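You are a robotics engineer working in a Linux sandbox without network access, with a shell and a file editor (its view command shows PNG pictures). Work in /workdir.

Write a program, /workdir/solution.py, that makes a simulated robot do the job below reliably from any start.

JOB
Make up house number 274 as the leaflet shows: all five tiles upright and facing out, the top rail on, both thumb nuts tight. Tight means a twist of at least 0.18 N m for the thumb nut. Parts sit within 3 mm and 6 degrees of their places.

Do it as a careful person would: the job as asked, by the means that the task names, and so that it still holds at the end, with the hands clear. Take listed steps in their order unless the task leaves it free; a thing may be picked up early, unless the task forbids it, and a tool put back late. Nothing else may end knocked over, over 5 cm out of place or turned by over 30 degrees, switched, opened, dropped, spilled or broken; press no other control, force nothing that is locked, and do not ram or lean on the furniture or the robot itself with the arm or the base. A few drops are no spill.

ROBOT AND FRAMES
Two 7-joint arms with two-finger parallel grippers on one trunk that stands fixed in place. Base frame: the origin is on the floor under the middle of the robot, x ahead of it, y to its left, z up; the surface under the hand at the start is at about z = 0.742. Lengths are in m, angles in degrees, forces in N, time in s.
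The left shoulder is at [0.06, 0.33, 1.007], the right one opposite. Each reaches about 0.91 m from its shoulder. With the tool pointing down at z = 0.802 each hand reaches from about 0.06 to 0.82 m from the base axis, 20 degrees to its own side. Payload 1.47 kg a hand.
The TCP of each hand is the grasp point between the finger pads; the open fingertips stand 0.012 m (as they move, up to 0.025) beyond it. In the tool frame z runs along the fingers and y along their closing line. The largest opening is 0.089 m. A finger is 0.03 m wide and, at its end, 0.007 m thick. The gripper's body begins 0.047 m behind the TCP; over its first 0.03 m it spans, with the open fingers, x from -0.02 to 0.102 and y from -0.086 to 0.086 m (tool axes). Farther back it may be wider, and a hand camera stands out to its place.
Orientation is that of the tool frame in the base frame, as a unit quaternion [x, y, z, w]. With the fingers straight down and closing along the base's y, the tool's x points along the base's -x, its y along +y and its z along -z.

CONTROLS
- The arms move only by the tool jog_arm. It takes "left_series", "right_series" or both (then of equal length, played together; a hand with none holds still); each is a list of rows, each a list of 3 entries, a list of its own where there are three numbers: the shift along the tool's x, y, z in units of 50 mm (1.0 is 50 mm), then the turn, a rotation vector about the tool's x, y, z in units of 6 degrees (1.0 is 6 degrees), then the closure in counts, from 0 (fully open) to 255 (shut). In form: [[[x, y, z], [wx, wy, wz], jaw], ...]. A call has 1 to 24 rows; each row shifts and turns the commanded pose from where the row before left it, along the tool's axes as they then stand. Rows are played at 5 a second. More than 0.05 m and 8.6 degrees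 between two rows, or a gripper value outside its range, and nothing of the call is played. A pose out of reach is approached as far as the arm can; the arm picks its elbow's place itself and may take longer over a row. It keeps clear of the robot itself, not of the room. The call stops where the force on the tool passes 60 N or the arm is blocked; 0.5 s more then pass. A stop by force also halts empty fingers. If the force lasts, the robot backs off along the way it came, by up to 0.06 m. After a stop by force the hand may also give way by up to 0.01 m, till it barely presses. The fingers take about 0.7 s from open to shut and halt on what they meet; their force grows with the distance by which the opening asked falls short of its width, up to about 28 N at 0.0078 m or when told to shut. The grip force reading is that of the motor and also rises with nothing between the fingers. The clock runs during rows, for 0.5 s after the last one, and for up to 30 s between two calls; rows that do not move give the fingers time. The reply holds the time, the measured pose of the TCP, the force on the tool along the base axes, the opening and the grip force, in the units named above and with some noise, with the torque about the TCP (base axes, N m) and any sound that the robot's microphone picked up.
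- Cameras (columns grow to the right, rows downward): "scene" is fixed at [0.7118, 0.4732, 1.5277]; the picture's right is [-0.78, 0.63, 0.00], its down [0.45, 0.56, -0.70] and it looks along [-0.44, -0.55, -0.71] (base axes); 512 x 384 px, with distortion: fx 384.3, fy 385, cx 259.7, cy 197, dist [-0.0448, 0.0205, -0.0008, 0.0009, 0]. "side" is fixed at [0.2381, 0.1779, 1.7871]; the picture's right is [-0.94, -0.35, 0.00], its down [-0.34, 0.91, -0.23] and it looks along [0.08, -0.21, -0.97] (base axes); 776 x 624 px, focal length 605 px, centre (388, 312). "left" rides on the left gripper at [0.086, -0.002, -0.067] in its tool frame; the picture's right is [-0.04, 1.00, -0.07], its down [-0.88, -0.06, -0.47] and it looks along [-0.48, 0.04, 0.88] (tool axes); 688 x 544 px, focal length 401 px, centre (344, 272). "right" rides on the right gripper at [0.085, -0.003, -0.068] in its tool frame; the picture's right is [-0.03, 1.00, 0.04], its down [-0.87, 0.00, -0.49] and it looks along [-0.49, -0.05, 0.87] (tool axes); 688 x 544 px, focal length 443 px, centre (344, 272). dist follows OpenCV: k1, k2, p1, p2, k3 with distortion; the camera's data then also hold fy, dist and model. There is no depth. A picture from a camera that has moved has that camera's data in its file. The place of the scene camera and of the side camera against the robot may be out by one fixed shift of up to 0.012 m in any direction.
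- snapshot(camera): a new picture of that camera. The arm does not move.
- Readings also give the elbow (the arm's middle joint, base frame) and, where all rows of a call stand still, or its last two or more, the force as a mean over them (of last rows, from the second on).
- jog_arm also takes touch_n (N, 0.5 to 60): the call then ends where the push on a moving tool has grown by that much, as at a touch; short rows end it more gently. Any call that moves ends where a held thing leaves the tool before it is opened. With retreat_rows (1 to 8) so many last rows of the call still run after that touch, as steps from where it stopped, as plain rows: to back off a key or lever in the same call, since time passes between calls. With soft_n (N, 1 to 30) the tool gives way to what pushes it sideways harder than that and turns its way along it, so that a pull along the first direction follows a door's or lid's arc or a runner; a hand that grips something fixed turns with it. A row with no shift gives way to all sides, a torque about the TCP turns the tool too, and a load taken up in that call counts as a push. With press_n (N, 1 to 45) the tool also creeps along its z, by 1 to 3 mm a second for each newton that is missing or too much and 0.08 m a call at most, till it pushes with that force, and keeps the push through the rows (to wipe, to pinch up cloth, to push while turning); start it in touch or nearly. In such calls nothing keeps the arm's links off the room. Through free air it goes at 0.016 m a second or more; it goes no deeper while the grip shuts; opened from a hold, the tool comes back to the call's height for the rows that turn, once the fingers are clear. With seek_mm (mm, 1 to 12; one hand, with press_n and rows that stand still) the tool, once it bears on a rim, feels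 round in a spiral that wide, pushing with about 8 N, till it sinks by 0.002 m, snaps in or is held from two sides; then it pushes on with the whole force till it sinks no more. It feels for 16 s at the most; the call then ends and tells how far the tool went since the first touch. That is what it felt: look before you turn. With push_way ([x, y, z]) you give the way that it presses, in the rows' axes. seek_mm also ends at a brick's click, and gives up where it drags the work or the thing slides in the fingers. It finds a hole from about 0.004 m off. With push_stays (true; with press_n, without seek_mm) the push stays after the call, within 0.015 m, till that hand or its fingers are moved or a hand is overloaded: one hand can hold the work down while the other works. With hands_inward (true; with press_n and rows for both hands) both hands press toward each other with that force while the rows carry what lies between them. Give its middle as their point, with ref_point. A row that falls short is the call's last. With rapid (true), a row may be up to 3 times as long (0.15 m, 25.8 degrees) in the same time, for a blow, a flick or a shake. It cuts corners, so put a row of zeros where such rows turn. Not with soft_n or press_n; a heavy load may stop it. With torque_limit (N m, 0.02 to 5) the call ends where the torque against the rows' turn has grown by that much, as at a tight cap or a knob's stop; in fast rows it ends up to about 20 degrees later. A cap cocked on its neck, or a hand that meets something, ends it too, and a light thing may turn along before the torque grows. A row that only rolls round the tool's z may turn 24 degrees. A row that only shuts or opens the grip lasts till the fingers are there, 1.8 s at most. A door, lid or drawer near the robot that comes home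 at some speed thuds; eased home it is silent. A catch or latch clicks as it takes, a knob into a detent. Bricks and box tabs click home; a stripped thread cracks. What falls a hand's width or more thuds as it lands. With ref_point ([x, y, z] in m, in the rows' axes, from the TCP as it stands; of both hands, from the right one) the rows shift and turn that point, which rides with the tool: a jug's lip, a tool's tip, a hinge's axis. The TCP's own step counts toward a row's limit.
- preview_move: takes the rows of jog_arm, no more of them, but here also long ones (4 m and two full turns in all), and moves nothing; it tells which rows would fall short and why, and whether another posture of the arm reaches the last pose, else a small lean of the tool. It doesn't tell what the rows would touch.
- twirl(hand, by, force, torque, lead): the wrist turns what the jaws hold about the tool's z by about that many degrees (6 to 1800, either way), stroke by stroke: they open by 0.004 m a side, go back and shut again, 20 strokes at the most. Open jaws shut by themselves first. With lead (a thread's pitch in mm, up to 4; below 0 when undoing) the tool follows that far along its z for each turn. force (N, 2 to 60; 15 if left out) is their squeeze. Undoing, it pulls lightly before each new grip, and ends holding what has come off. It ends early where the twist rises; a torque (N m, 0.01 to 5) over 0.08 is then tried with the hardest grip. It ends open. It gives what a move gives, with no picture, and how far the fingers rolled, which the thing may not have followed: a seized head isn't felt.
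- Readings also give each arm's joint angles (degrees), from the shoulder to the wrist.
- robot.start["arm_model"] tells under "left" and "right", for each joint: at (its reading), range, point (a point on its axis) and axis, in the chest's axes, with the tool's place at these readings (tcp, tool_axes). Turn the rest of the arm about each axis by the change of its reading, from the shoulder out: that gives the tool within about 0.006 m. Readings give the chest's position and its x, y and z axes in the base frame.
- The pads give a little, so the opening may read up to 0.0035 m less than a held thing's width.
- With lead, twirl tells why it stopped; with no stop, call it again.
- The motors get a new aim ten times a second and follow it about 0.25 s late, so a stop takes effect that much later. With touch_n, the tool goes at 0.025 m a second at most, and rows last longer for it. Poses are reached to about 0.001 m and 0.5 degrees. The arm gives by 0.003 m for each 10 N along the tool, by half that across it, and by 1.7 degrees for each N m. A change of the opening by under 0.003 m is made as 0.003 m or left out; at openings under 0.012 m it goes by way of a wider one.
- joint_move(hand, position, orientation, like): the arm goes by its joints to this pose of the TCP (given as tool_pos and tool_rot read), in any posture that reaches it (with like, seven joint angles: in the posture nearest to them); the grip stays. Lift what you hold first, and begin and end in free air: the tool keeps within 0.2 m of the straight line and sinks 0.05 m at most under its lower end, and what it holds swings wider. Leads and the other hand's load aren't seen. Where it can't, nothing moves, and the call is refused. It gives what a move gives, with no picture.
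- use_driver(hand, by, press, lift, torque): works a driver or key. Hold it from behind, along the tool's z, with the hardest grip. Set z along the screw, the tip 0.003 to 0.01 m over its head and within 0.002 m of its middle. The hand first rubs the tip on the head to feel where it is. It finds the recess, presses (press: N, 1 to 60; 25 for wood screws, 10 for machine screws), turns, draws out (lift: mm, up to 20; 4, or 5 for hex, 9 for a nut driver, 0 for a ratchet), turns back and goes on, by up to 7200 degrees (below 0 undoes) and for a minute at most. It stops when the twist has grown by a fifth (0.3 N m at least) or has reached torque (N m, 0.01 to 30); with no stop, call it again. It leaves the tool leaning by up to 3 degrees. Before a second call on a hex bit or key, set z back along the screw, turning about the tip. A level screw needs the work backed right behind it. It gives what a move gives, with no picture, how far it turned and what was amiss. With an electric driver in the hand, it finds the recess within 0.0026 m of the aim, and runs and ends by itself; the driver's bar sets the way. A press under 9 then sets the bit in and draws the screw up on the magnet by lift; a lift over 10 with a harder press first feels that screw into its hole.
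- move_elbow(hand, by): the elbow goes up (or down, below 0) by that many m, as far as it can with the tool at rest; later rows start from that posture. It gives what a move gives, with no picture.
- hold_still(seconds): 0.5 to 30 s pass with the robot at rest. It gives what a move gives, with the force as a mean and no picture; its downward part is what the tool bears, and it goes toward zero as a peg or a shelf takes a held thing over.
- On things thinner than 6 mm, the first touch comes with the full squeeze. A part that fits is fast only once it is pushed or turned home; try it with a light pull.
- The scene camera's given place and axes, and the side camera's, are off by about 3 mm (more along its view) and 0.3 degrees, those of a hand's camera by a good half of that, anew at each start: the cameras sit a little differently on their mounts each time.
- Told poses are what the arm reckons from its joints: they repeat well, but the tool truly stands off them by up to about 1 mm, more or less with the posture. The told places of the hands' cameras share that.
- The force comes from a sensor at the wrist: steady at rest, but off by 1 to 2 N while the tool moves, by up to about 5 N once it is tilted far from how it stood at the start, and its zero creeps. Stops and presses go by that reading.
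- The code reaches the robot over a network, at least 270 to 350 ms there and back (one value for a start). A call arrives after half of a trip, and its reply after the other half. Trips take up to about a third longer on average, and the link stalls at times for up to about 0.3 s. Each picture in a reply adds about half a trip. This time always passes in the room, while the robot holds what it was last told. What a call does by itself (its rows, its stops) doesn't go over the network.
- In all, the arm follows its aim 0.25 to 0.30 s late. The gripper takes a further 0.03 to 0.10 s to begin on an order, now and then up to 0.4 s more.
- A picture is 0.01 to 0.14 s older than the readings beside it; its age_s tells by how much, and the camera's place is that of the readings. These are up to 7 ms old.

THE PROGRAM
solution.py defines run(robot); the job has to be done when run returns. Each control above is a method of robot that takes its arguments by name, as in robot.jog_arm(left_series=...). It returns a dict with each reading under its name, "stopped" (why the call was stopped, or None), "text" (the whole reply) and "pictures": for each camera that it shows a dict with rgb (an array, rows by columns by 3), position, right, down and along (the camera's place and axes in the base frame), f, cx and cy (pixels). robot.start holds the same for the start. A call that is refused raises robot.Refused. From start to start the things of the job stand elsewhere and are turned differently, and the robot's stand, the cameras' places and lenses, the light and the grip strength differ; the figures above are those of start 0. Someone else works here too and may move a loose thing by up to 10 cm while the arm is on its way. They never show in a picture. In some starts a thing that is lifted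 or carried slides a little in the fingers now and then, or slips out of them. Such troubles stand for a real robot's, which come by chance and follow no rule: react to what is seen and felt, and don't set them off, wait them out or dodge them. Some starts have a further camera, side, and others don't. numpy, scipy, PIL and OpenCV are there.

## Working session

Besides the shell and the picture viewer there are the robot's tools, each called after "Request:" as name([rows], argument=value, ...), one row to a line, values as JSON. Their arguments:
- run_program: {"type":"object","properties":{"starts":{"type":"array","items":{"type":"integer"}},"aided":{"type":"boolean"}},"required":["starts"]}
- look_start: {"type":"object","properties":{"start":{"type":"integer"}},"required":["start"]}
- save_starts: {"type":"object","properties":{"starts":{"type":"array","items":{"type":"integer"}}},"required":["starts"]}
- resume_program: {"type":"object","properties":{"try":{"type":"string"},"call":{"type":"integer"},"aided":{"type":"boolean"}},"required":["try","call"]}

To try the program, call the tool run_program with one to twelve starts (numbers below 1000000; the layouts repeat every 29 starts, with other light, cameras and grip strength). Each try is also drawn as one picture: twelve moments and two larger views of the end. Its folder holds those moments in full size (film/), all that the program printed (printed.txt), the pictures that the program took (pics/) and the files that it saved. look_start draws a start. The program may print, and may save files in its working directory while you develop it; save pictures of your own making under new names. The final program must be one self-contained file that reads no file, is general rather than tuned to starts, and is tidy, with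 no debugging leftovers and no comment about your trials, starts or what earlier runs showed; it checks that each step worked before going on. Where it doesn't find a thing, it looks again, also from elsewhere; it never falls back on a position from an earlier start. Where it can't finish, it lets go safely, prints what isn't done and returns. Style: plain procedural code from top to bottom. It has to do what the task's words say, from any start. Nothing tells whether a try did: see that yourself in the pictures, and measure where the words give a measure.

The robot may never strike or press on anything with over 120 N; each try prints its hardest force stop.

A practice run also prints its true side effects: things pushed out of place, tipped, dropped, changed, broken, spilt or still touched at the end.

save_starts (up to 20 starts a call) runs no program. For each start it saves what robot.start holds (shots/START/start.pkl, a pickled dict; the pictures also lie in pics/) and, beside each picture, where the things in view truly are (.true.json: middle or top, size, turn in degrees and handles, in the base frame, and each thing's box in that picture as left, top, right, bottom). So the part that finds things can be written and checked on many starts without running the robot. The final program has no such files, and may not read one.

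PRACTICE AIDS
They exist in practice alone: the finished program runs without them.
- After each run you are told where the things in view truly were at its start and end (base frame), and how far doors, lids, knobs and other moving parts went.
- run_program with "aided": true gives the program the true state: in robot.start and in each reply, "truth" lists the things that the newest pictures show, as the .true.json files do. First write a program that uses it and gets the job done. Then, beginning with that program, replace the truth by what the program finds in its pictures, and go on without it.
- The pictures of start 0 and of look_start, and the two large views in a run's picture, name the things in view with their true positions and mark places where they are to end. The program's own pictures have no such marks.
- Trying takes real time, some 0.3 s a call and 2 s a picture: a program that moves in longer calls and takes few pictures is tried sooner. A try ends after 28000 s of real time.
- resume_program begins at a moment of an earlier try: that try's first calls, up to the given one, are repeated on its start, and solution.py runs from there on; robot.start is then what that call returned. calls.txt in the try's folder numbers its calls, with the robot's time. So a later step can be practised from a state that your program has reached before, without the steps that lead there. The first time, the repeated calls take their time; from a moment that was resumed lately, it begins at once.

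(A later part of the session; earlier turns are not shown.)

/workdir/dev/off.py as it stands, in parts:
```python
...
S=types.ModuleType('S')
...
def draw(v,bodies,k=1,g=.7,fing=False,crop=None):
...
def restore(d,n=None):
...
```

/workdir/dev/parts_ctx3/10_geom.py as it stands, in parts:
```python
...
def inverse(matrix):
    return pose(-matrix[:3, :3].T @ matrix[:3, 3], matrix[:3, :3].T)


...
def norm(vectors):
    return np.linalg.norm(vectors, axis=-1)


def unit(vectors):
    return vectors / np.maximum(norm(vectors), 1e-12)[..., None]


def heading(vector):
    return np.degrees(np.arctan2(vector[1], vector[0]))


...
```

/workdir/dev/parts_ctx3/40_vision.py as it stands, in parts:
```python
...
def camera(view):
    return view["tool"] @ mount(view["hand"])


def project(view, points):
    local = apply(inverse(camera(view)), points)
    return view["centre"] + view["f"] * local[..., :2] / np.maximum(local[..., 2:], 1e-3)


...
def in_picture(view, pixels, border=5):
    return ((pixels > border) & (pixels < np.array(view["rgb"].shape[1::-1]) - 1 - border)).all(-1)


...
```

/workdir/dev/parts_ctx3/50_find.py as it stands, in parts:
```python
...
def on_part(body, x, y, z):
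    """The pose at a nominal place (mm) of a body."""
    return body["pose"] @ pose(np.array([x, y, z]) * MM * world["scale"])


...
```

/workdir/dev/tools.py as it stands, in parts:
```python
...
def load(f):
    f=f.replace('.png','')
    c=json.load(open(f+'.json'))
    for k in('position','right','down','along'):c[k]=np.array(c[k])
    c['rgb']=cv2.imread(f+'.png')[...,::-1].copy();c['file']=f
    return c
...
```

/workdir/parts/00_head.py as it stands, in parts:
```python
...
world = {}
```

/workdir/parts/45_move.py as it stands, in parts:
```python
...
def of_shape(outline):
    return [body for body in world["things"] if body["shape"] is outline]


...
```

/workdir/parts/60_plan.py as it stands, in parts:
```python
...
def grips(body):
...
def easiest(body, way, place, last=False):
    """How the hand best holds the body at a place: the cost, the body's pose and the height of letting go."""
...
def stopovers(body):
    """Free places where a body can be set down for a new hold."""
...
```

```bash
cd /workdir && cat parts/50_find.py parts/55_survey.py parts/57_read.py parts/60_plan.py
```

```text
# ---------------------------------------------------------------- finding the parts

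def warmth(view):
    """Wood, clay and brass against the grey room."""
    logs = np.log(blurred(view["rgb"].astype(np.float32), 1) + 8)
    ratio = logs[..., 0] - logs[..., 2]
    return np.clip((ratio - np.percentile(ratio, 35) - 0.1) / 0.4, 0, 2)


def darkness(view):
    """Narrow black things."""
    light = np.log(blurred(view["rgb"].astype(np.float32).mean(2), 1.5) + 4)
    size = int(view["f"] * 0.045 / (camera(view)[2, 3] - world["table"]))
    return np.clip(cv2.morphologyEx(light, cv2.MORPH_BLACKHAT, np.ones((size, size))) / 0.6, 0, 1) * (warmth(view) < 0.5)


def patches(views, feature, size, count, others=(), cell=0.003):
    """Poses on the table where an oblong (length, width, height in mm) stands out most by the feature."""
    length, width, height = np.array(size) * MM * world["scale"]
    grid = np.stack(np.meshgrid(np.arange(0.12, 1.08, cell), np.arange(-0.95, 0.65, cell), world["table"] + height,
                                indexing="ij"), -1)[:, :, 0]
    total, weight = np.zeros((2, *grid.shape[:2]), np.float32)
    for view in views:
        pixels = project(view, grid)
        seen = in_picture(view, pixels)
        seen[seen] = in_sight(view, grid[seen], others)
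        steep = seen * unit(camera(view)[:3, 3] - grid)[..., 2] ** 6
        total += steep * sample(feature(view), pixels)
        weight += steep
    plan = total / (weight + 0.02)
    reach = int(length / 2 / cell) + 8
    offsets = np.stack(np.meshgrid(*[np.arange(-reach, reach + 1) * cell] * 2, indexing="ij"), -1)
    yaws = np.arange(0, 180, 3 if length > 0.1 else 15)
    responses = []
    for yaw in yaws:
        beyond = np.abs(offsets @ turn_about(Z, yaw)[:2, :2]) - [length / 2, width / 2]
        core = beyond.max(2) <= 0
        rims = [(beyond[..., k] > 0.003) & (beyond[..., k] < 0.014) & (beyond[..., 1 - k] <= 0) for k in (0, 1)]
        responses.append(cv2.filter2D(plan, -1, core / core.sum() - sum(rim / rim.sum() for rim in rims) / 2))
    best, yaw_index = np.max(responses, 0), np.argmax(responses, 0)
    found = []
    for _ in range(count):
        if best.max() < 0.08:
            break
        at = np.unravel_index(best.argmax(), best.shape)
        found.append(pose(grid[at] - height * Z, turn_about(Z, yaws[yaw_index[at]])))
        best[(np.abs(apply(inverse(found[-1]), grid))[..., :2] < [0.7 * length, 0.7 * width + 0.005]).all(2)] = 0
    return found


def on_part(body, x, y, z):
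    """The pose at a nominal place (mm) of a body."""
    return body["pose"] @ pose(np.array([x, y, z]) * MM * world["scale"])


def half_turned(matrix):
    return matrix @ pose(rotation=turn_about(Z, 180))


def facing_robot(matrix):
    return matrix if matrix[:3, 1] @ matrix[:3, 3] > 0 else half_turned(matrix)


def fitted(outline, start, views, sigmas, **traits):
    body = {"shape": outline, "pose": start, **traits}
    views = [view for view in views if in_picture(view, project(view, start[:3, 3]), -40)]
    search(body, views, sigmas, everything())
    refine(body, views, sigmas, everything())
    body["fit"] = agreement(body, views, everything())
    return body


def find_frame(views):
    """Finds the stand with its frame, and from them the kit's scale and the table's height."""
    starts = patches(views, lambda view: np.minimum(2 * warmth(view) + darkness(view), 1), (360, 70, 15), 9)
    starts = [facing_robot(start) @ pose(back * Y) for start in starts for back in (0, 0.025)]
    for scales in ((0.95, 1.0, 1.05), np.arange(0.91, 1.11, 0.024)):
        trials = [fitted(FRAME, start, views, spread(14, 10, 7, 0, 0, 3), scale=scale)
                  for start in starts for scale in scales]
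        best = max(trials, key=lambda trial: trial["fit"])
        starts = [shifted(best["pose"], (TABLE - best["pose"][2, 3]) / 2 * Z)]
    world["scale"], world["table"] = best["scale"], best["pose"][2, 3]
    world["frame"] = {"shape": FRAME, "pose": best["pose"]}
    world["things"] += [world["frame"]]
    calibrate(everything(), views, (8, 5, 3, 2))
    return agreement(world["frame"], views, everything()) > 0.55


def best_places(outline, views, feature, size, count):
    """Fits a shape to the likeliest patches on the table; the best fit comes first."""
    sigmas = spread(3 + size[0] / 30, 3 + size[1] / 8, 0, 0, 0, 3)
    trials = [fitted(outline, facing_robot(start), views, sigmas)
              for start in patches(views, feature, size, count, everything())
              if gap(start, world["frame"]["pose"])[0] < 0.7]
    found = []
    for body in sorted(trials, key=lambda trial: -trial["fit"]):
        if body["fit"] > 0.52 and all(gap(body["pose"], item["pose"])[0] > 0.015 for item in found + everything()):
            found.append(body)
    return found


def find_holders(views):
    return best_places(HOLDER, views, warmth, (288, 56, 20), 5)


def find_rails(views):
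    return best_places(RAIL, views, darkness, (320, 20, 11), 3)


def find_nuts(views):
    return [body for body in best_places(NUT, views, warmth, (22, 22, 11), 8) if is_brass_ring(body, views)]


def is_brass_ring(nut, views):
    """Whether the top is evenly yellow round a darker hole, in most pictures that show it."""
    spots = apply(placement(nut), (np.vstack([7.5 * spokes(24), 0 * Z]) + 12.8 * Z) * MM)
    votes = []
    for view in views:
        if in_sight(view, spots, everything()).all():
            logs = np.log(sample(view["rgb"], project(view, spots)[None])[0] + 8.0)
            red, green, blue = np.median(logs[:-1], 0)
            votes.append(green - blue > 0.2 and red > green - 0.1 and red - logs[-1, 0] > 0.1 and logs[:-1, 0].std() < 0.2)
    return 2 * sum(votes) >= max(len(votes), 1)


def find_leaflet(views):
    """Finds the leaflet that leans behind the frame, so that the hands can keep off it."""
    turns = [pose(rotation=turn_about(Z, yaw) @ turn_about(X, -LEAFLET_LEAN)) for yaw in range(-28, 29, 4)]
    places = np.array([on_part(world["frame"], x, y, 5) @ turned
                       for x in range(-280, 281, 20) for y in range(40, 360, 10) for turned in turns])
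    points, tangents = LEAFLET["edges"][::25, 0], LEAFLET["edges"][::25, 1]
    total = np.zeros(len(places))
    for view in views:
        here, there = (project(view, p @ places[:, :3, :3].transpose(0, 2, 1) + places[:, None, :3, 3])
                       for p in (points, points + MM * tangents))
        tx, ty = np.moveaxis(unit(there - here), -1, 0)
        field = sample(edge_field(view, 6), here)
        total += ((field[..., 0] * (ty * ty - tx * tx) - field[..., 1] * 2 * tx * ty) * in_picture(view, here)).sum(1)
    trials = [fitted(LEAFLET, places[total.argmax()], views, spread(20, 8, 1, 1, 0, 2), scale=scale)
              for scale in (0.92, 0.96, 1.0, 1.04, 1.08)]
    return dict(max(trials, key=lambda body: body["fit"]), shape=EASEL)


def overview(shift):
    """Pictures of the whole work area from high above, by each hand in turn."""
    stations = {"right": [(0.48, -0.22, 22), (0.70, -0.18, 29), (0.65, -0.48, 29), (0.48, -0.58, 22)],
                "left": [(0.48, 0.02, 22), (0.69, 0.03, 29), (0.69, 0.28, 29), (0.48, 0.28, 22)]}
    views = []
    for hand, places in stations.items():
        get_ready(hand, OPEN)
        for x, y, lean in places:
            rotation = pointing(0, lean)
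            travel(hand, pose(np.array([x, y, 1.23]) + shift - rotation @ mount(hand)[:3, 3], rotation))
            views.append(photo(hand))
    return views


def survey():
    """Finds every part of the kit; if one is missing, it looks again from other places."""
    views = [as_view(hand, rig["robot"].start["pictures"][hand], width(hand)) for hand in HANDS]
    for hand in HANDS:
        glide(hand, aloft(hand, tool(hand), 1.12, 0.05), 0.04)
    for shift in OVERVIEW_SHIFTS:
        views += overview(shift)
        world.update(scale=1.0, table=TABLE, things=[])
        for hand in HANDS:
            trim_by_fingers(hand, views)
        if not find_frame(views):
            continue
        world["things"] += [find_leaflet(views)]
        world["things"] += find_holders(views)[:2]
        world["things"] += [{"shape": TILE, "pose": on_part(holder, x, 0, SLOT_FLOOR + 40), "holder": holder}
                            for holder in of_shape(HOLDER) for x in SLOTS]
        world["things"] += find_rails(views)[:1]
        world["things"] += find_nuts(views)[:2]
        if [len(of_shape(outline)) for outline in (HOLDER, RAIL, NUT)] == [2, 1, 2]:
            return views
    raise RuntimeError("the frame, the two holders, the rail and the two nuts were not all found")


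# ---------------------------------------------------------------- reading the tiles

FACES = ("sprig", "1", "2", "4", "5", "7", "9")
# The ink on the middle of each face, in cells of 3 mm.
GLYPHS = """
............ ............ ............ ............ ............ ............ ............
............ ............ ............ ............ ............ ............ ............
.....+#-.... ............ ............ ............ ............ ............ ............
..-++##++-.. .....-++.... ..-+++#+-... .......+#-.. ...++++++... ..-+++++++-. ...-++++-...
..+####+##.. ...-+##+.... ..-+..-##-.. ......+##-.. ...######... ..-#######.. ..-##..##...
..+######+.. ...--+#+.... ..-+...+#+.. .....-+##-.. ...+........ ..-+....++.. ..+#+..+#+..
..-######+.. .....+#+.... .......+#+.. .....+-##-.. ...+........ ..--....#-.. ..##+..+#+..
..+#+#####.. .....+#+.... .......##+.. ....-+.##-.. ...+........ .......++... ..##+..+##..
..-++####+.. .....+#+.... ......-##-.. ...-+..##-.. ...#++++-... .......#-... ..+#+..-##..
....-##+.... .....+#+.... ......+#-... ...+-..##-.. ...-..-##-.. ......+#.... ..-##+-+##..
.....-+..... .....+#+.... .....+#-.... ..-+...##-.. .......+#+.. ......#+.... ....-+-+##..
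.--...-...-- .....+#+.... ....++...... ..##+++###-. .......-##.. .....+#-.... .......+#+..
.++-..-.-++. .....+#+.... ...++....... ..+++++##+-. ..-....-##.. ....-#+..... ..--...+#+..
.-++-.-.++-. .....+#+.... ..-#++++++.. .......##-.. ..+-...+#+.. ....+#-..... ..+-..-##...
..-++.--++.. ...--##+--.. ..+#######.. .......##-.. ..++--+#+... ....#+...... ..-#--+#-...
...++--++-.. ...-------.. ............ ............ ..------.... ....--...... ...----.....
....----.... ............ ............ ............ ............ ............ ............
...----....- ............ ...--......- ...--....... ............ ...--....... ............
""".split()


def face_seen(matrix, views, others):
    """The likeness and name of the glyph that best matches the front of a tile at that pose."""
    grid = np.stack(np.meshgrid(np.arange(-21.5, 22), -4.2, np.arange(33.5, -27, -1)), -1)[0].transpose(1, 0, 2)
    spots = apply(matrix, grid * MM * world["scale"])
    best = (0.0, "")
    for view in views:
        slant = unit(matrix[:3, 3] - camera(view)[:3, 3]) @ matrix[:3, 1]
        if slant > 0.25 and in_sight(view, spots[6:-6:6, 6:-6:6].reshape(-1, 3), others).mean() > 0.9:
            patch = blurred(sample(tones(view), project(view, spots))[..., 1], 1.2)
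            patch /= np.percentile(patch, 88, axis=1, keepdims=True)
            for index, name in enumerate(FACES):
                glyph = np.float32([["#+-.".index(cell) for cell in row] for row in GLYPHS[index::len(FACES)]])
                likeness = cv2.matchTemplate(patch, cv2.resize(glyph, None, fx=3, fy=3), cv2.TM_CCOEFF_NORMED).max()
                best = max(best, (float(likeness), name))
    return best


def read_tile(tile, views):
    """Names a tile's face if a picture shows it clearly, and turns its pose so that the face is its front."""
    sides = [(*face_seen(matrix, views, everything(tile)), matrix) for matrix in (tile["pose"], half_turned(tile["pose"]))]
    likeness, name, matrix = max(sides, key=lambda side: side[0])
    if likeness > 0.8:
        tile.update(face=name, pose=matrix)


def read_tiles(views):
    """Looks at both sides of the holders, then at single tiles, till the five tiles of the number are known."""
    tiles, holders = of_shape(TILE), of_shape(HOLDER)
    for bodies, height, distance in ((holders, 50, 0.3), (holders, 50, 0.26), (tiles, 0, 0.2)):
        for body, side in itertools.product(bodies, (1, -1)):
            unread = [tile for tile in tiles if "face" not in tile and (body is tile or body is tile["holder"])]
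            if unread:
                views.append(look_at(on_part(body, 0, 0, height)[:3, 3], unit(side * body["pose"][:3, 1] + Z), distance))
                if not still_there(unread[0]["holder"], views[-1:]):
                    find_again(unread[0]["holder"])
            for tile in unread:
                read_tile(tile, views)
            faces = [tile.get("face") for tile in tiles]
            if all(faces.count(face) >= NUMBER.count(face) for face in NUMBER):
                return
        find_again(holders[0])
    raise RuntimeError("the five tiles of the number were not all recognised")


# ---------------------------------------------------------------- choosing a hold

def grip(low, yaw, lean, across, spare, cost=0.0, cant=0, along=0, steady=True):
    """A way to hold a part: the tool's pose in the part's axes, the fingers' lowest corner at the height low.

    across is the part's width between the pads and spare what they open beyond it; all lengths in mm.
    A hold that is not steady only serves to get a part out of a tight spot.
    """
    across *= MM * world["scale"]
    slant = np.radians(lean)
    tip = np.array([along + 11 * np.sin(2 * slant), 0, low * world["scale"] + 15 * abs(np.sin(slant)) + 0.3 * abs(cant)])
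    hold = pose(rotation=turn_about(Z, yaw)) @ pose(tip * MM, turn_about(X, cant) @ pointing(0, lean))
    return {"hold": hold @ pose(-tip_reach(across) * Z), "width": across, "opening": across + spare * MM,
            "steady": steady, "cost": cost + (lean / 28) ** 2 + (cant / 2.5) ** 2 + (along / 25) ** 2}


def grips(body):
    if body["shape"] is TILE:
        return [grip(low, yaw + half, lean, across, spare, cost) for half in (0, 180) for lean in range(-60, 61, 10)
                for low, yaw, across, spare, cost in ((21, 0, 8, 18, 0), (24, 90, 50, 8, 2))]
    if body["shape"] is RAIL:
        return [grip(2, 0, lean, 20, 9, 0, cant, along, abs(along) <= 50) for lean in range(-30, 61, 15)
                for cant in range(-12, 13, 3) for along in range(-100, 101, 25) if abs(along) <= 50 or cant == 0]
    return [grip(2, 0, lean, 25, 12) for lean in range(-30, 61, 10)] + [
        grip(1.7, 0, lean, 25, 8, 0, cant, along, False)
        for lean in (-20, -10, 0, 10, 25, 45) for cant in (-15, 0, 15) for along in (-6, 0, 6)]


def alike(body, matrix):
    """All poses in which the part is the same as in this one."""
    step = 15 if body["shape"] is NUT else 180 if body["shape"] is RAIL else 360
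    return [matrix @ pose(rotation=turn_about(Z, yaw)) for yaw in range(0, 360, step)]


def fits(hand, target, opening, body, margin=6 * MM):
    """Whether the gripper has room at the target, apart from the body that it is to hold."""
    parts = gripper(hand, target, opening)
    return clearance(parts[:2], everything(body)) > 1.2 * MM and clearance(parts[2:], everything(body)) > margin


def easiest(body, way, place, last=False):
    """How the hand best holds the body at a place: the cost, the body's pose and the height of letting go."""
    if last and not way["steady"]:
        return np.inf, None, 0
    hand, is_tile = way["hand"], body["shape"] is TILE
    places = alike(body, place)
    steps = [(0, 0), (0.03, 0), (0.09, 0)] if is_tile else [(0, 0), (0.035, 0)]
    if last and body["shape"] is NUT:
        steps += [(0, -60)]
    targets = [[shifted(matrix, rise * Z) @ pose(rotation=turn_about(Z, yaw)) @ way["hold"] for rise, yaw in steps]
               for matrix in places]
    costs = [max(strain(hand, target) for target in row) for row in targets]
    opening, margin = way["width"] + 5 * MM if last else way["opening"], (6 if way["steady"] else 3) * MM
    for index in np.argsort(costs)[:np.isfinite(costs).sum()]:
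        for drop in np.arange(0, 0.041, 0.004) if last and is_tile else (0,):
            if all(fits(hand, shifted(target, max(drop - rise, 0) * Z), opening, body, margin)
                   for target, (rise, _) in zip(targets[index], steps)):
                return costs[index] + 60 * drop, places[index], drop
    return np.inf, None, 0


def bay(index):
    return on_part(world["frame"], BAYS[index], -0.3, BAY_FLOOR + 40)


def base_under(seat):
    """The frame or the holder to which a tile's seat belongs."""
    return min([world["frame"], *of_shape(HOLDER)], key=lambda body: norm((inverse(body["pose"]) @ seat)[:2, 3] * [1, 10]))


def table_places(body):
    """Free places for a body on the table before the frame."""
    places = [on_part(world["frame"], x, y, 40 * (body["shape"] is TILE)) for x in (-40, 40, -120, 120) for y in (-90, -115)]
    return [place for place in places if clearance([dict(body, pose=shifted(place, 0.009 * Z))], everything(body)) > 0.008]


def stopovers(body):
    """Free places where a body can be set down for a new hold."""
    if body["shape"] is not TILE:
        return table_places(body)
    seats = [on_part(holder, x, 0, SLOT_FLOOR + 40) for holder in of_shape(HOLDER) for x in SLOTS]
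    seats = [seat for seat in seats + [bay(index) for index in range(len(BAYS))]
             if all(gap(seat, item["pose"])[0] > 0.03 for item in everything(body))]
    return seats + [half_turned(seat) for seat in seats]


def plan(body, goal):
    """The first of the moves, each in one hold, that take a body to its goal most easily."""
    ways = [dict(way, hand=hand) for way in grips(body) for hand in HANDS]
    tolls = np.array([way["cost"] + 5 * body.get("failed", []).count(index) + 14 for index, way in enumerate(ways)])
    table = [[easiest(body, way, place, last) for way in ways] for place, last in ((body["pose"], False), (goal, True))]
    if min(toll + start[0] + end[0] for toll, start, end in zip(tolls, *table)) > 28:
        table += [[easiest(body, way, place) for way in ways] for place in stopovers(body)]
    costs = np.array([[entry[0] for entry in row] for row in table])
    legs = costs[:, None] + costs + tolls
    totals = legs[0, 1:] + shortest_path(legs.min(2), indices=1)[1:, None]
    stop, index = np.unravel_index(totals.argmin(), totals.shape)
    _, end, drop = table[stop + 1][index]
    return dict(ways[index], index=index, cost=totals.min(), start=table[0][index][1], goal=end, drop=drop, last=stop == 0)


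def plan_strokes(nut, descent):
    """The hold, its first pose and the angle of the strokes with which a nut is run down most quickly."""
    best = {"cost": np.inf}
    for way, hand in itertools.product([way for way in grips(nut) if way["steady"]], HANDS):
        places = alike(nut, nut["pose"])
        costs = np.array([strain(hand, place @ way["hold"]) for place in places])
        for index in np.flatnonzero(np.isfinite(costs)):
            if not fits(hand, shifted(places[index] @ way["hold"], -descent * Z), way["opening"], nut):
                costs[index] = np.inf
        for count, index in itertools.product(range(2, 13, 2), range(len(places))):
            cost = way["cost"] + costs[np.arange(index - count, index + 1)].max() + 60 / count
            if cost < best["cost"]:
                best = dict(way, hand=hand, cost=cost, start=places[index], angle=15 * count)
    if best["cost"] == np.inf:
        raise RuntimeError("no hand has room to turn it")
    return best
```

```bash
cd /workdir && cat parts/62_track.py parts/65_handle.py parts/70_job.py; cat dev/x_log.py dev/x_1.py dev/build.sh dev/off.py
```

```text
# ---------------------------------------------------------------- keeping track of the parts

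def refit(body, views, sigmas, pivot=np.zeros(3), screens=()):
    """The pose near a body's expected one that the pictures bear out best; notes how well as its fit."""
    others, best = [*everything(body), *screens], {"fit": -1}
    for breadth in (0, 1, 3):
        trial = dict(body)
        if breadth:
            search(trial, views, breadth * sigmas, others, pivot)
        refine(trial, views, max(breadth, 1) * sigmas / 2, others, pivot, (6, 4, 3), body["pose"])
        trial["fit"] = agreement(trial, views, others)
        if trial["fit"] > best["fit"] + 0.05 + 0.02 * breadth:
            best = trial
        if best["fit"] > 0.7:
            break
    body["fit"] = best["fit"]
    return best["pose"]


def move_with_tiles(body, matrix):
    for tile in of_shape(TILE):
        if tile["holder"] is body:
            tile["pose"] = matrix @ inverse(body["pose"]) @ tile["pose"]
    body["pose"] = matrix


def still_there(body, views, least=0.4):
    """Refits a resting body to new pictures; False if they don't show it about where it was."""
    up = np.round(np.abs(body["pose"][2, :3]))
    matrix = refit(body, views, spread(*(2 - 1.5 * up), *(1.5 * up + X if body["shape"] is TILE else 0.7 * up)))
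    if body["fit"] > max(least, 0.4):
        move_with_tiles(body, matrix)
    return body["fit"] > least


def see_in_hand(body, move, view):
    """Refits a held body; between the pads it can only slide and pivot."""
    hand, closing = move["hand"], np.round(np.abs(move["hold"][:3, 1]))
    sigmas = spread(*(2.5 - 2.2 * closing), *(0.3 + 2.2 * closing))
    screens = [] if view["hand"] == hand else gripper(hand, tool(hand), width(hand))
    if body["shape"] is RAIL:
        sigmas[[0, 3]] = 4 * MM if screens else 1e-7, 0.005 + abs(move["hold"][2, 1])
    matrix = refit(body, [view], sigmas, apply(move["hold"], (tip_reach(move["width"]) - 8 * MM) * Z), screens)
    if body["fit"] > 0.4:
        body["pose"] = matrix


def show(body, move):
    """Holds a body before the other hand's camera, over the table, to see how it has slid in the fingers."""
    hand, helper = move["hand"], other(move["hand"])
    toward = 90 if hand == "left" else -90
    square = turn_about(Z, -90 - heading(move["hold"][:3, 1])) @ move["hold"][:3, :3]
    options = []
    for x, y, swing, slant in itertools.product((-150, -50, 50, 150), (-60, -140, -220), (-25, 0, 25), (-20, 20)):
        target = pose(on_part(world["frame"], x, y, 240)[:3, 3], turn_about(Z, swing + slant) @ square)
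        rotation = pointing(swing - toward, 30, swing + toward)
        post = pose(target[:3, 3] - 0.03 * Z - rotation @ apply(mount(helper), 0.33 * Z), rotation)
        cost = strain(hand, target) + strain(helper, post) - 500 * (room(hand, target) + room(helper, post))
        options.append((cost + (swing / 25) ** 2 + (y / 200) ** 2 + (x / 200) ** 2, target, post))
    _, target, post = min(options, key=lambda option: option[0])
    rig[helper]["opening"] = OPEN
    if travel(hand, target) and travel(helper, post):
        see_in_hand(body, move, photo(helper))
    park(helper)


def is_home(body, seat):
    """Looks from the front, if need be from several sides, whether a part is down on its seat and shows its face."""
    for aside in (0, 0.6, -0.6):
        view = look_at(seat[:3, 3], unit(world["frame"]["pose"][:3, :3] @ [aside, -1, 0.9]), 0.28)
        matrix = refit(body, [view], spread(1.5, 0.4, 3, 0, 0.5, 0) if body["shape"] is not NUT else spread(1, 1, 3, 0, 0, 0))
        likeness, name = face_seen(matrix, [view], []) if "face" in body else (1, None)
        if body["fit"] > 0.4 and gap(matrix, seat)[0] < 0.005 and likeness > 0.6 and name == body.get("face"):
            return True
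    return False


def places_of(body, views):
    """Bodies like this one that the pictures show, apart from the other known ones."""
    known, world["things"] = world["things"], everything(body)
    found = [fitted(body["shape"], body["pose"], views, spread(2, 2, 2 * (body["pose"][2, 3] > world["table"] + 0.02), 0, 0, 1))]
    if body["shape"] is TILE:
        found += [fitted(TILE, seat, views, spread(1, 1, 1, 1, 0, 1), holder=base_under(seat))
                  for seat in stopovers(body) if gap(seat, body["pose"])[1] < 90]
    else:
        found += (find_holders if body["shape"] is HOLDER else find_rails if body["shape"] is RAIL else find_nuts)(views)
        for item in found:
            item["pose"] = min(item["pose"], half_turned(item["pose"]), key=lambda matrix: gap(matrix, body["pose"])[1])
    world["things"] = known
    return found


def find_again(body):
    """Looks over the whole table for a part that is not where it was, and notes what else has been moved."""
    for shift in OVERVIEW_SHIFTS:
        views = overview(shift)
        on_table = [item for item in of_shape(HOLDER) + of_shape(RAIL) + of_shape(NUT)
                    if item is not body and item["pose"][2, 3] < world["table"] + 0.02]
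        for item in on_table + [body]:
            best = max(places_of(item, views), key=lambda found: found["fit"])
            if best["fit"] > 0.55:
                move_with_tiles(item, best["pose"])
                item.update(best)
                if item is body:
                    return
    raise RuntimeError("it is not to be seen anywhere")


# ---------------------------------------------------------------- handling a part

def holds(move):
    return -4.5 * MM < width(move["hand"]) - move["width"] < 3 * MM


def reach_for(body, move):
    """Brings the open fingers round the body, looking on the way; tells whether they got there."""
    hand = move["hand"]
    body["pose"] = move["start"]
    get_ready(hand, move["opening"])
    target = body["pose"] @ move["hold"]
    if not (travel(hand, aloft(hand, target, target[2, 3] + 0.05)) and still_there(body, [photo(hand)])):
        return False
    for rise in (0.025, 0):
        if glide(hand, shifted(body["pose"] @ move["hold"], rise * Z), 0.005, touch_n=6):
            return False
        if not still_there(body, [photo(hand)], 0.25):
            return False
    settle(hand, body["pose"] @ move["hold"])
    return True


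def take(body, move):
    """Takes hold of the body as the move says and lifts it; tells whether the hand has it."""
    hand = move["hand"]
    if not reach_for(body, move):
        return False
    set_jaws(hand, 0)
    if not holds(move):
        return False
    height = 0.075 if body.get("holder") is world["frame"] else 0.035
    rig[hand]["held"], body["holder"] = body, None
    lift(hand, height, 0.009)
    return holds(move)


def let_go(hand):
    rig[hand]["held"] = None
    set_jaws(hand, rig[hand]["opening"] or max(width(hand) + 7 * MM, 14 * MM))
    lift(hand, 0.04, 0.012)


def over(body, move, rise):
    """The tool's pose that brings the held body straight above its goal."""
    return shifted(move["goal"] @ inverse(body["pose"]) @ tool(move["hand"]), rise * Z)


def line_up(body, move, rise):
    """Brings the held body's foot exactly above its goal. A tile is seen only edge on, so it is not refitted."""
    hand, is_tile = move["hand"], body["shape"] is TILE
    if not is_tile:
        see_in_hand(body, move, photo(hand))
    settle(hand, over(body, move, rise), apply(inverse(tool(hand)) @ body["pose"], -40 * MM * Z * is_tile))
    return holds(move)


def above_goal(body, move):
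    return body["pose"][2, 3] - move["goal"][2, 3]


def sink(body, move, rise, stride, touch):
    """Lowers the held body till it is rise above its goal or touches; returns how high it is then."""
    glide(move["hand"], shifted(aim(move["hand"]), (rise - above_goal(body, move)) * Z), stride, touch_n=touch)
    return above_goal(body, move)


def feel_in(body, move, rim):
    """Lowers the held body past a rim, giving way to the chamfers, at its goal or at places just round it."""
    hand = move["hand"]
    for along, across in ((0, 0), (3, 0), (-3, 0), (0, 2), (0, -2)):
        probe = dict(move, goal=move["goal"] @ pose(np.array([along, across, 0]) * MM))
        if not line_up(body, probe, rim + 0.008):
            return False
        if sink(body, move, rim - 0.012, 0.002, 4) > rim - 0.009:
            press_down(hand, 7, [aim(hand)] * 8, soft_n=1.5)
        height = above_goal(body, move)
        if height < rim - 0.005:
            return True
        lift(hand, 0.018, 0.006)
        if height > rim + 0.003:
            break
    return False


def set_tile(tile, move):
    """Lowers a held tile into a bay of the frame or a slot of a holder; returns where it rests, or None."""
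    hand, seat, base = move["hand"], move["goal"], base_under(move["goal"])
    rim = (BAY_RIM - BAY_FLOOR if base is world["frame"] else SLOT_RIM - SLOT_FLOOR) * MM * world["scale"]
    if not (travel(hand, over(tile, move, rim + 0.033)) and line_up(tile, move, rim + 0.02)):
        return None
    seen = dict(base)
    refine(seen, [photo(hand)], spread(*(1.5 * np.abs(move["hold"][:2, 1])), 0.3, 0, 0, 0.05), everything(base))
    if not feel_in(tile, dict(move, goal=seen["pose"] @ inverse(base["pose"]) @ seat), rim):
        return None
    sink(tile, move, move["drop"], 0.005, 6)
    tile["holder"] = base
    return seat


def set_on_table(body, move):
    arrived = travel(move["hand"], over(body, move, 0.035)) and line_up(body, move, 0.02)
    return move["goal"] if arrived and sink(body, move, -0.002, 0.002, 4) < 0.008 else None


def set_aside(body, move):
    return (set_tile if body["shape"] is TILE and move["goal"][2, 2] > 0.9 else set_on_table)(body, move)


def set_rail(rail, move):
    """Lowers the held rail over both studs and presses it down on the posts."""
    hand, tips = move["hand"], (STUD_TOP - POST_TOP) * MM * world["scale"]
    if not (travel(hand, over(rail, move, tips + 0.022)) and line_up(rail, move, tips + 0.016) and feel_in(rail, move, tips)):
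        return None
    press_down(hand, 8, [aim(hand)] * 12, soft_n=2)
    if above_goal(rail, move) < 0.004:
        return move["goal"]
    glide(hand, shifted(aim(hand), 0.04 * Z), 0.003, soft_n=2)
    return None


def set_nut(nut, move):
    """Sets the held nut on its stud and turns it till a light pull shows that the thread has taken."""
    hand, rail = move["hand"], of_shape(RAIL)[0]
    tip = (STUD_TOP - POST_TOP + RAIL_LIP - RAIL_TOP) * MM * world["scale"]
    views = []
    for aside in (-15, 15):
        if not travel(hand, move["goal"] @ pose(np.array([-40, aside, 32]) * MM) @ move["hold"]):
            return None
        views.append(photo(hand))
    seat = inverse(rail["pose"]) @ move["goal"]
    still_there(rail, views)
    move = dict(move, goal=rail["pose"] @ seat)
    for attempt in range(3):
        if not (travel(hand, over(nut, move, tip + 0.015)) and line_up(nut, move, tip + 0.004)):
            return None
        sink(nut, move, tip - 0.005, 0.001, 3)
        press_down(hand, 5, [aim(hand)] * 4, **({"seek_mm": 1 + 2 * attempt} if attempt else {"soft_n": 2}))
        press_down(hand, 4, [spun(aim(hand), nut["pose"][:3, 3], -angle) for angle in range(5, 61, 5)], torque_limit=0.25)
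        if holds(move) and glide(hand, shifted(aim(hand), 0.016 * Z), 0.001, touch_n=8):
            lift(hand, -0.002)
            return shifted(move["goal"], (tip - 0.002) * Z)
    return None


def deliver(body, move, set_down):
    """Sets the held body down and lets go of it. If it won't go in, the other hand looks at how it is held."""
    for attempt in range(3):
        if attempt and holds(move):
            show(body, move)
        rest = set_down(body, move) if holds(move) else None
        if rest is not None:
            let_go(move["hand"])
            body["pose"] = rest
            return True
    return False


def bring(body, goal, set_in_place):
    """Takes a body to its goal, by way of other places where one hold won't do, and anew after a mishap."""
    for _ in range(10):
        move = plan(body, goal)
        if move["cost"] == np.inf:
            raise RuntimeError("no hand can take it to its place")
        taken = take(body, move)
        if taken and deliver(body, move, set_in_place if move["last"] else set_aside):
            if move["last"]:
                return
            continue
        body.setdefault("failed", []).append(move["index"])
        if not (taken and holds(move)):
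            let_go(move["hand"])
            find_again(body)
        elif not deliver(body, dict(move, goal=move["start"], drop=0), set_aside):
            break
    raise RuntimeError("it does not go into its place")


def run_down(nut, seat, twist):
    """Turns a started nut stroke by stroke; tells whether three strokes in a row ended at the twist asked for."""
    move = plan_strokes(nut, nut["pose"][2, 3] - seat[2, 3] - 0.002)
    hand, stops = move["hand"], 0
    if reach_for(nut, move):
        centre = nut["pose"][:3, 3]
        glide(hand, shifted(aim(hand), (seat[2, 3] + 0.002 - centre[2]) * Z), 0.003, touch_n=6)
        rapid = bool(angle_between(move["hold"][:3, 2], -Z) < 15)
        step = 15 if rapid else 7.5
        stroke = [spun(aim(hand), centre, -angle) for angle in np.arange(0, move["angle"] + 1, step)]
        for _ in range(3200 // move["angle"] + 4):
            rig[hand]["opening"] = 0
            slowly = [spun(aim(hand), centre, -angle) for angle in np.arange(1.5, 31, 1.5)]
            stopped = follow(hand, [aim(hand)] + (slowly if stops else stroke[1:]), torque_limit=twist, rapid=rapid and not stops)
            stops = stops + 1 if stopped and holds(move) else 0
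            if stops == 3 or not holds(move):
                break
            rig[hand]["opening"] = move["opening"]
            reached = int(gap(aim(hand), stroke[0])[1] / step - 0.01)
            follow(hand, [aim(hand)] + stroke[reached::-1], rapid=rapid)
        nut["pose"] = shifted(nut["pose"], (seat[2, 3] - centre[2]) * Z)
    let_go(hand)
    return stops == 3


# ---------------------------------------------------------------- the steps of the leaflet

def fit_part(body, seat, set_in_place):
    for _ in range(3):
        bring(body, seat, set_in_place)
        if is_home(body, seat):
            return
        find_again(body)
    raise RuntimeError("it is not seen to sit in its place")


def fit_tile(index):
    tiles = [tile for tile in of_shape(TILE) if tile.get("face") == NUMBER[index] and tile["holder"] is not world["frame"]]
    fit_part(min(tiles, key=lambda tile: plan(tile, bay(index))["cost"]), bay(index), set_tile)


def fit_rail(index):
    rail = of_shape(RAIL)[index]
    if not still_there(rail, [look_at(rail["pose"][:3, 3], Z, 0.3)], 0.5):
        find_again(rail)
    fit_part(rail, on_part(world["frame"], 0, 0, POST_TOP - RAIL_LIP), set_rail)


def fit_nut(index):
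    stud = on_part(world["frame"], STUDS[index], 0, POST_TOP)
    loose = [nut for nut in of_shape(NUT) if nut["pose"][2, 3] < world["table"] + 0.05]
    nut = min(loose, key=lambda item: gap(item["pose"], stud)[0])
    for twist in TWISTS:
        seat = min((on_part(of_shape(RAIL)[0], x, 0, RAIL_TOP) for x in STUDS), key=lambda end: gap(end, stud)[0])
        if gap(nut["pose"], seat)[0] > 0.02:
            bring(nut, seat, set_nut)
        if run_down(nut, seat, twist) and is_home(nut, seat):
            return
        find_again(nut)
    raise RuntimeError("it does not come tight")


def clear_away():
    """Sets down what a hand still holds and takes both hands away from the work."""
    for hand in HANDS:
        held = rig[hand]["held"]
        if held:
            for place in table_places(held)[:1]:
                travel(hand, shifted(tool(hand), place[:3, 3] + 0.12 * Z - held["pose"][:3, 3]))
            glide(hand, shifted(aim(hand), (world["table"] - held["pose"][2, 3]) * Z), 0.005, touch_n=4)
            let_go(hand)
    for hand in HANDS:
        park(hand)


def run(robot):
    set_up(robot)
    steps = [("the left sprig tile", fit_tile, 0), ("the right sprig tile", fit_tile, 4),
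             ("tile 2", fit_tile, 1), ("tile 7", fit_tile, 2), ("tile 4", fit_tile, 3), ("the top rail", fit_rail, 0),
             ("the left thumb nut", fit_nut, 0), ("the right thumb nut", fit_nut, 1)]
    done = 0
    try:
        read_tiles(survey())
        for _, fit, index in steps:
            fit(index)
            done += 1
        print("Done: the five tiles and the rail are in place, and both nuts are tight.")
    except RuntimeError as trouble:
        print(f"Not done: {', '.join(step[0] for step in steps[done:])}. Stopped at the first of these: {trouble}.")
    clear_away()
import time as _time
_logf = open("log.txt", "w")
_depth = [0]
_t0 = _time.time()
_n = [0]
_beat = [_time.process_time()]
_LIMIT = [1500]
def _watch():
    import os, sys, faulthandler
    for _ in range(100000):
        _ev.wait(2)
        if _time.process_time() - _beat[0] > 240 or _time.time() - _t0 > _LIMIT[0]:
            _logf.write("WATCHDOG\n"); _logf.flush(); faulthandler.dump_traceback(_logf); os._exit(3)
import threading as _th
_ev = _th.Event()
_th.Thread(target=_watch, daemon=True).start()
def _fmt(v):
    if isinstance(v, np.ndarray):
        if v.shape == (4, 4):
            R = v[:3, :3]
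            up = R[:, 2] * (1 if R[2, 2] > 0 else -1)
            return "<%.1f %.1f %.1f y%.1f t%.1f@%d>" % (*(v[:3, 3] * 1000), heading(R[:, 0]), angle_between(up, Z), heading(R[:, 2]))
        return str(np.round(v, 4).tolist()) if v.size < 8 else "arr"
        if "shape" in v:
            n = [k for k in ("TILE", "HOLDER", "FRAME", "RAIL", "NUT", "EASEL") if globals()[k] is v["shape"]]
            return "%s%s%s%s" % (n[0] if n else "?", v.get("face", ""), _fmt(v["pose"]), " fit%.2f" % v["fit"] if "fit" in v else "")
        if "rgb" in v: return "view%s" % v.get("n", "")
        return "{" + " ".join("%s=%s" % (k, _fmt(x)) for k, x in v.items()) + "}"
    if isinstance(v, (list, tuple)): return "[" + ", ".join(_fmt(x) for x in v[:6]) + ("..%d" % len(v) if len(v) > 6 else "") + "]"
    if isinstance(v, float): return "%.4g" % v
    if callable(v): return v.__name__
    return str(v)
def log(*a):
    _logf.write("%s%s\n" % (" " * _depth[0], " ".join(_fmt(x) for x in a))); _logf.flush()
def _wrap(name):
    f = globals()[name]
    def g(*a, **k):
        log(">" + name, *a, *([k] if k else []), "  [t%.0f r%.0f]" % (rig["readings"]["time_s"], _time.time() - _t0)); _depth[0] += 1
        try: r = f(*a, **k)
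        finally: _depth[0] -= 1
        log("<" + name, r, *[x for x in a if isinstance(x, dict) and "shape" in x])
        return r
    globals()[name] = g
_call = call
def call(control, **k):
    _beat[0] = _time.process_time()
    try: r = _call(control, **k)
    except Exception as e:
        _n[0] += 1; log("#%d" % _n[0], control, "REFUSED", str(e)[:200]); raise
    _n[0] += 1
    h = k.get("hand") or k.get("camera") or ("left" if "left_series" in k else "right")
    o = {a: (len(b) if "series" in a else b) for a, b in k.items()}
    if "left_tool_pos" in r:
        extra = [l for l in r["text"].split("\n") if not l.startswith(("left_", "right_", "time_s", "chest", "left joints allow", "right joints allow"))]
        log("#%d" % _n[0], control, o, tool(h), "w%.1f" % (width(h) * 1000), "F", np.round(reading(h, "contact_force"), 1), "T", np.round(reading(h, "ft_torque"), 2), "q", np.round(reading(h, "joint angles")).astype(int), "|".join(extra)[:400])
    else: log("#%d" % _n[0], control, o, r["text"][:300] if control != "snapshot" else "")
    return r
_photo = photo
_meta = {}
def photo(hand):
    import pickle, copy
    v = _photo(hand); v["n"] = _n[0]
    names = {id(globals()[k]): k for k in ("TILE", "HOLDER", "FRAME", "RAIL", "NUT", "EASEL")}
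    idx = {id(b): i for i, b in enumerate(world["things"])}
    _meta[_n[0]] = dict(hand=hand, opening=v["opening"], scale=world["scale"], table=world["table"], trims={h: rig[h]["trim"] for h in HANDS}, mounts={h: rig[h]["mount"] for h in HANDS},
        held={h: idx.get(id(rig[h]["held"])) for h in HANDS}, asked={h: rig[h]["opening"] for h in HANDS},
        things=[{k: (names[id(x)] if k == "shape" else idx.get(id(x)) if k == "holder" else copy.deepcopy(x)) for k, x in b.items()} for b in world["things"]])
    pickle.dump(_meta, open("meta.pkl", "wb"))
    return v
for _name in "survey find_frame find_holders find_rails find_nuts find_leaflet look_at travel read_tiles plan plan_strokes take reach_for find_again set_tile set_rail set_nut set_on_table run_down fit_tile fit_rail fit_nut line_up still_there see_in_hand see_seat sink show deliver places_of face_check is_home push_home check_work".split():
    if _name in globals(): _wrap(_name)
cv2.setNumThreads(1)
_LIMIT[0] = 4500
#!/bin/bash
cd /workdir; cat parts/*.py $@ > solution.py
import sys,types,glob,pickle,os,time
sys.path.insert(0,'/workdir/dev')
from tools import *
from layouts import things
np.set_printoptions(suppress=True,linewidth=170,precision=3)
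S=types.ModuleType('S')
for f in sorted(glob.glob('/workdir/parts/*.py')): exec(compile(open(f).read(),f,'exec'),S.__dict__)
def start(s):
    S.set_up(types.SimpleNamespace(start=pickle.load(open(f'/workdir/shots/{s}/start.pkl','rb'))))

def views(d,skip0=True):
    out=[]
    for f in sorted(glob.glob(d+'/pics/*.png')):
        h=f[:-4].split('_')[-1]
        if h in S.HANDS and not(skip0 and '/000_' in f):
            v=S.as_view(h,load(f),S.OPEN);v['file']=f;out.append(v)
    return out
def draw(v,bodies,k=1,g=.7,fing=False,crop=None):
    im=(255*(v['rgb'][...,::-1]/255.)**g).astype(np.uint8);im=cv2.resize(im,None,fx=k,fy=k,interpolation=cv2.INTER_CUBIC)
    for b in list(bodies)+(S.fingers(v) if fing else []):
        l,n,_=S.edges_in_view(b,v,bodies)
        if not len(l):continue
        p=S.project(v,S.apply(S.placement(b),l));o,c=S.nearest_edges(v,p,n,3)
        for q,oo,cc in zip((p+.5)*k-.5,o,c):
            cv2.circle(im,(int(q[0]*16),int(q[1]*16)),8,(0,255,0) if abs(oo)<1 and cc>.3 else (0,0,255),-1,cv2.LINE_AA,4)
    if crop is not None:
        c=(S.project(v,crop[0])*k).astype(int);im=cv2.getRectSubPix(im,crop[1],(float(c[0]),float(c[1])))
    return im
def body(sh,x,y,yaw): return {'shape':sh,'pose':S.pose([x,y,S.world['table']],S.turn_about(S.Z,yaw))}
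def trims(): return [np.r_[S.rig[h]['trim'][:3,3]*1000,np.degrees(S.rotvec(S.rig[h]['trim'][:3,:3]))].round(2) for h in S.HANDS]
def restore(d,n=None):
    "world as it was at photo n of a run; returns that view"
    s=int(d.rstrip('/').split('start')[-1].split('_')[0]);start(s%29)
    M=pickle.load(open(d+'/meta.pkl','rb'));n=n or max(M);m=M[n]
    S.world.update(scale=m['scale'],table=m['table'],things=[dict(b,shape=getattr(S,b['shape'].replace('STAND','FRAME'))) for b in m['things']])
    for b in S.world['things']:
        if b.get('holder') is not None:b['holder']=S.world['things'][b['holder']]
    if S.world['things']:S.world['frame']=S.world['things'][0]
    for h in S.HANDS:S.rig[h].update(trim=m['trims'][h],mount=m['mounts'][h])
    return view(d,n,M)
def view(d,n,M=None):
    M=M or pickle.load(open(d+'/meta.pkl','rb'));m=M[n]
    fs=sorted(glob.glob(d+'/pics/*t.png'),key=lambda f:int(os.path.basename(f).split('_')[0]))
    v=S.as_view(m['hand'],load(fs[list(M).index(n)-len(M)]),m['opening']);v['n']=n;return v
def allviews(d):
    M=pickle.load(open(d+'/meta.pkl','rb'));return [view(d,n,M) for n in M]
```

```bash
cd /workdir && cat dev/t8.py dev/synth.py | head -90; ls runs | tail -30; nproc; free -g
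```

```text
from synth import *
def go(b,g):
    o=[]
    for k in range(4):
        m=S.plan(b,g)
        if m['cost']==np.inf:o.append('NONE');break
        H=m['hold'];o.append('%s%d/%d%s%s c%.0f%s'%(m['hand'][0],m['width']*1000,S.angle_between(H[:3,2],-S.Z)+.5,' cant%d'%round(np.degrees(np.arcsin(H[2,1]))) if abs(H[2,1])>.01 else '',' o%d'%(H[0,3]*1000) if abs(H[0,3])>.02 else '',m['cost']-14,' d%d'%(m['drop']*1000) if m['drop'] else ''))
        b['pose']=m['goal']
        if m['last']:break
        o[-1]+='(bay)' if abs((S.inverse(S.world['frame']['pose'])@b['pose'])[1,3])<.01 else ''
    b.update(pose=g,holder=None);return '>'.join(o)
for a in sys.argv[1:]:
    s=int(a)
    if not synth(s%29,np.random.default_rng(s)):print(s,'--');continue
    t0=time.time();o=[];F=S.world['frame']
    for bay in (0,4,1,2,3):
        g=S.bay(bay);t=min((t for t in S.of_shape(S.TILE) if t.get('face')==S.NUMBER[bay] and t['holder']),key=lambda t:S.gap(t['pose'],g)[0]);o.append(go(t,g))
    o.append('R '+go(S.of_shape(S.RAIL)[0],S.on_part(F,0,0,101)))
    N=sorted(S.of_shape(S.NUT),key=lambda n:(S.inverse(F['pose'])@n['pose'])[0,3])
    for n,x in zip(N,S.STUDS):o.append('N '+go(n,S.on_part(F,x,0,112)))
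    print(s,' | '.join(o),' [%ds]'%(time.time()-t0),flush=True)
from off import *
FAR={12:None,18:'011_start47',19:'011_start48',21:'011_start50',28:'010_start28'}
def synth(s,rng=None):
    "world from the truth files; with rng the tiles are shuffled and turned"
    T=things(s) if s>10 else [t for f in glob.glob(f'shots/{s}/pics/*.true.json') for t in json.load(open(f))['things']]
    T=list({(t['name'],tuple(t['centre'])):t for t in T}.values())
    get=lambda k:[t for t in T if k in t['name']]
    c='dev/cache/w%d.pkl'%s
    runs=[d for d in sorted(glob.glob('runs/*start*')) if int(d.split('start')[-1].split('_')[0])%29==s and os.path.exists(d+'/meta.pkl') and '<survey [' in open(d+'/log.txt').read()]
    if runs:
        M=pickle.load(open(runs[-1]+'/meta.pkl','rb'));restore(runs[-1],min(n for n in M if len(M[n]['things'])>14))
        if len(S.of_shape(S.FRAME))>1:del S.world['things'][1]
    else:
        if not get('frame') or len(get('holder'))<2 or not get('rail'):return False
        start(s);f=get('frame')[0];k=f['size'][0]/.316;z=f['foot_top_z'][0]-.012*k;S.world.update(scale=k,table=z)
        B=lambda sh,t:dict(shape=sh,pose=S.facing_robot(body(sh,*t['centre'][:2],t['yaw'])['pose']))
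        W=S.world['things'];S.world['frame']=B(S.FRAME,f);W+=[S.world['frame']]
        for t in get('leaflet'):
            P=B(S.EASEL,t)['pose']@S.pose([0,-.075,.005],S.turn_about(S.X,-30));W+=[dict(shape=S.EASEL,scale=t['size'][0]/.42,pose=P)]
        W+=[B(S.HOLDER,t) for t in get('holder')[:2]]
        W+=[dict(shape=S.TILE,pose=S.on_part(h,x,0,47),holder=h) for h in S.of_shape(S.HOLDER) for x in S.SLOTS]
        W+=[B(S.RAIL,get('rail')[0])]+[B(S.NUT,t) for t in get('thumb nut')[:2]]
    rng=rng or np.random.default_rng(s)
    for t,f in zip(S.of_shape(S.TILE),rng.permutation(['sprig','sprig','2','7','4','1','5','9'])):
        t['face']=str(f)
        if rng.random()<.5:t['pose']=S.half_turned(t['pose'])
    return True
if __name__=='__main__':
  for s in range(29):
    if not synth(s):print(s,'--');continue
    F=S.world['frame'];r=S.of_shape(S.RAIL)[0];g=S.on_part(F,0,0,101)
    for x in S.BAYS:S.world['things'].append(dict(shape=S.TILE,pose=S.on_part(F,x,0,64)))
    o=[]
    for place in (r['pose'],g):
      best=[]
      for h in S.HANDS:
        for off in (0,-25,25,-50,50):
          for lean in range(-60,61,20):
            for cant in range(-18,19,3):
                w=S.grip(2.5+22*abs(np.sin(np.radians(cant))),0,lean,20,9,(off/25)**2,cant);w['hold']=S.pose([off/1000,0,0])@w['hold']
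                best.append((w['cost'],h,off,lean,cant,w))
      b=(np.inf,)
      for c,h,off,lean,cant,w in sorted(best,key=lambda o:o[0]):
        if c<b[0]:
            c+=S.easiest(h,r,w,S.alike(r,place),w['opening'])[0];b=min(b,(round(c,1),h,off,lean,cant))
      o.append(tuple(map(str,b)))
    print(s,F['pose'][:2,3],round(S.heading(F['pose'][:,0])),(S.inverse(F['pose'])@r['pose'])[:2,3],*[' '.join(x)+' |' for x in o])
014_start37
015_start37
016_start37
017_start37
018_start37
019_start37
020_start37
021_start58
021_start60
021_start79
021_start86
022_start60
023_start102
023_start108
023_start115
023_start88
023_start89
023_start90
023_start92
023_start99
024_start90
025_start89
026_start100
026_start102
026_start104
026_start106
026_start114
026_start88
026_start89
026_start99
2
               total        used        free      shared  buff/cache   available
Mem:               3           0           3           0           0           3
Swap:              0           0           0
```

```bash
cd /workdir && cat > dev/t15.py <<'E'
from off import *
d=sys.argv[1]
v=restore(d)
rail=S.of_shape(S.RAIL)[0]
fr=S.world['frame']
print('scale',S.world['scale'])
for b in S.world['things']:
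    n=[k for k in ("TILE","HOLDER","FRAME","RAIL","NUT","EASEL") if getattr(S,k) is b['shape']][0]
    m=S.inverse(fr['pose'])@b['pose']
    print(n,(b['pose'][:3,3]*1000).round(),(m[:3,3]*1000).round(),round(S.heading(m[:3,0]),1))
goal=S.on_part(fr,0,0,S.POST_TOP-S.RAIL_LIP)
ways=[dict(w,hand=h) for w in S.grips(rail) for h in S.HANDS]
for name,place,last in [('start',rail['pose'],False),('goal',goal,True)]+[('stop',p,False) for p in S.stopovers(rail)]:
    c=np.array([S.easiest(rail,w,place,last)[0]+w['cost'] for w in ways])
    print(name,(place[:3,3]*1000).round(),np.isfinite(c).sum(),c.min())
cv2.imwrite('pics/m.png',draw(v,S.world['things']))
E
python3 dev/t15.py runs/026_start99
```

```text
scale 1.0062703005651263
FRAME [693. -35. 745.] [0. 0. 0.] 0.0
EASEL [758. -40. 747.] [47. 46.  2.] 1.5
HOLDER [455. -53. 744.] [-143. -191.   -0.] 1.3
HOLDER [ 638. -302.  745.] [ 165. -217.    0.] -5.1
TILE [618.  50. 809.] [-113.   -0.   64.] 0.0
TILE [655.   8. 809.] [-56.  -0.  64.] 0.0
TILE [479. -80. 792.] [-107. -190.   47.] 1.3
TILE [693. -35. 809.] [ 0. -0. 64.] 0.0
TILE [ 574. -214.  792.] [  57. -207.   48.] -5.1
TILE [ 767. -120.  809.] [113.  -0.  64.] 0.0
TILE [730. -77. 809.] [56. -0. 64.] 0.0
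TILE [ 702. -390.  792.] [ 274. -227.   48.] -5.1
RAIL [623. -37. 745.] [-44. -54.   0.] -3.2
NUT [ 420. -135.  745.] [-104. -272.    0.] -131.2
NUT [ 861. -347.  745.] [346. -79.  -0.] -132.9
start [623. -37. 745.] 0 inf
goal [693. -35. 846.] 437 1.1479591836734693
stop [598. -64. 744.] 553 0.0
stop [579. -81. 744.] 538 0.0
stop [ 651. -125.  745.] 508 0.0
stop [ 632. -141.  745.] 486 0.0
stop [545.  -3. 744.] 613 0.0
stop [526. -20. 744.] 585 0.0
stop [ 704. -185.  745.] 415 0.055913430936436394
stop [ 685. -202.  745.] 413 0.0Traceback (most recent call last):
  File "/workdir/dev/t15.py", line 16, in <module>
    cv2.imwrite('pics/m.png',draw(v,S.world['things']))
                             ~~~~^^^^^^^^^^^^^^^^^^^^^
  File "/workdir/dev/off.py", line 21, in draw
    l,n,_=S.edges_in_view(b,v,bodies)
          ~~~~~~~~~~~~~~~^^^^^^^^^^^^
  File "/workdir/parts/40_vision.py", line 86, in edges_in_view
    points = apply(placement(body), edges[:, 0])
                                    ~~~~~^^^^^^
IndexError: too many indices for array: array is 1-dimensional, but 2 were indexed
```

```bash
cd /workdir && cat > dev/t16.py <<'E'
from off import *
d=sys.argv[1]
M=pickle.load(open(d+'/meta.pkl','rb'))
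ims=[]
for n in M:
    if len(M[n]['things'])<14: continue
    v=restore(d,n)
    r=S.of_shape(S.RAIL)[0]
    p=S.on_part(r,0,0,20)[:3,3]
    e=S.camera(v)[:3,3]-p
    if S.in_picture(v,S.project(v,p),60) and abs(S.unit(e)@r['pose'][:3,1])>.55 and S.norm(e)<.33:
        ims.append(draw(v,[],3,.5,crop=(p,(600,300))));print(n,S.norm(e))
cv2.imwrite('pics/m.png',np.hstack(ims[-2:]))
E
python3 dev/t16.py runs/026_start114
```

```text
187 0.26732283468411394
```

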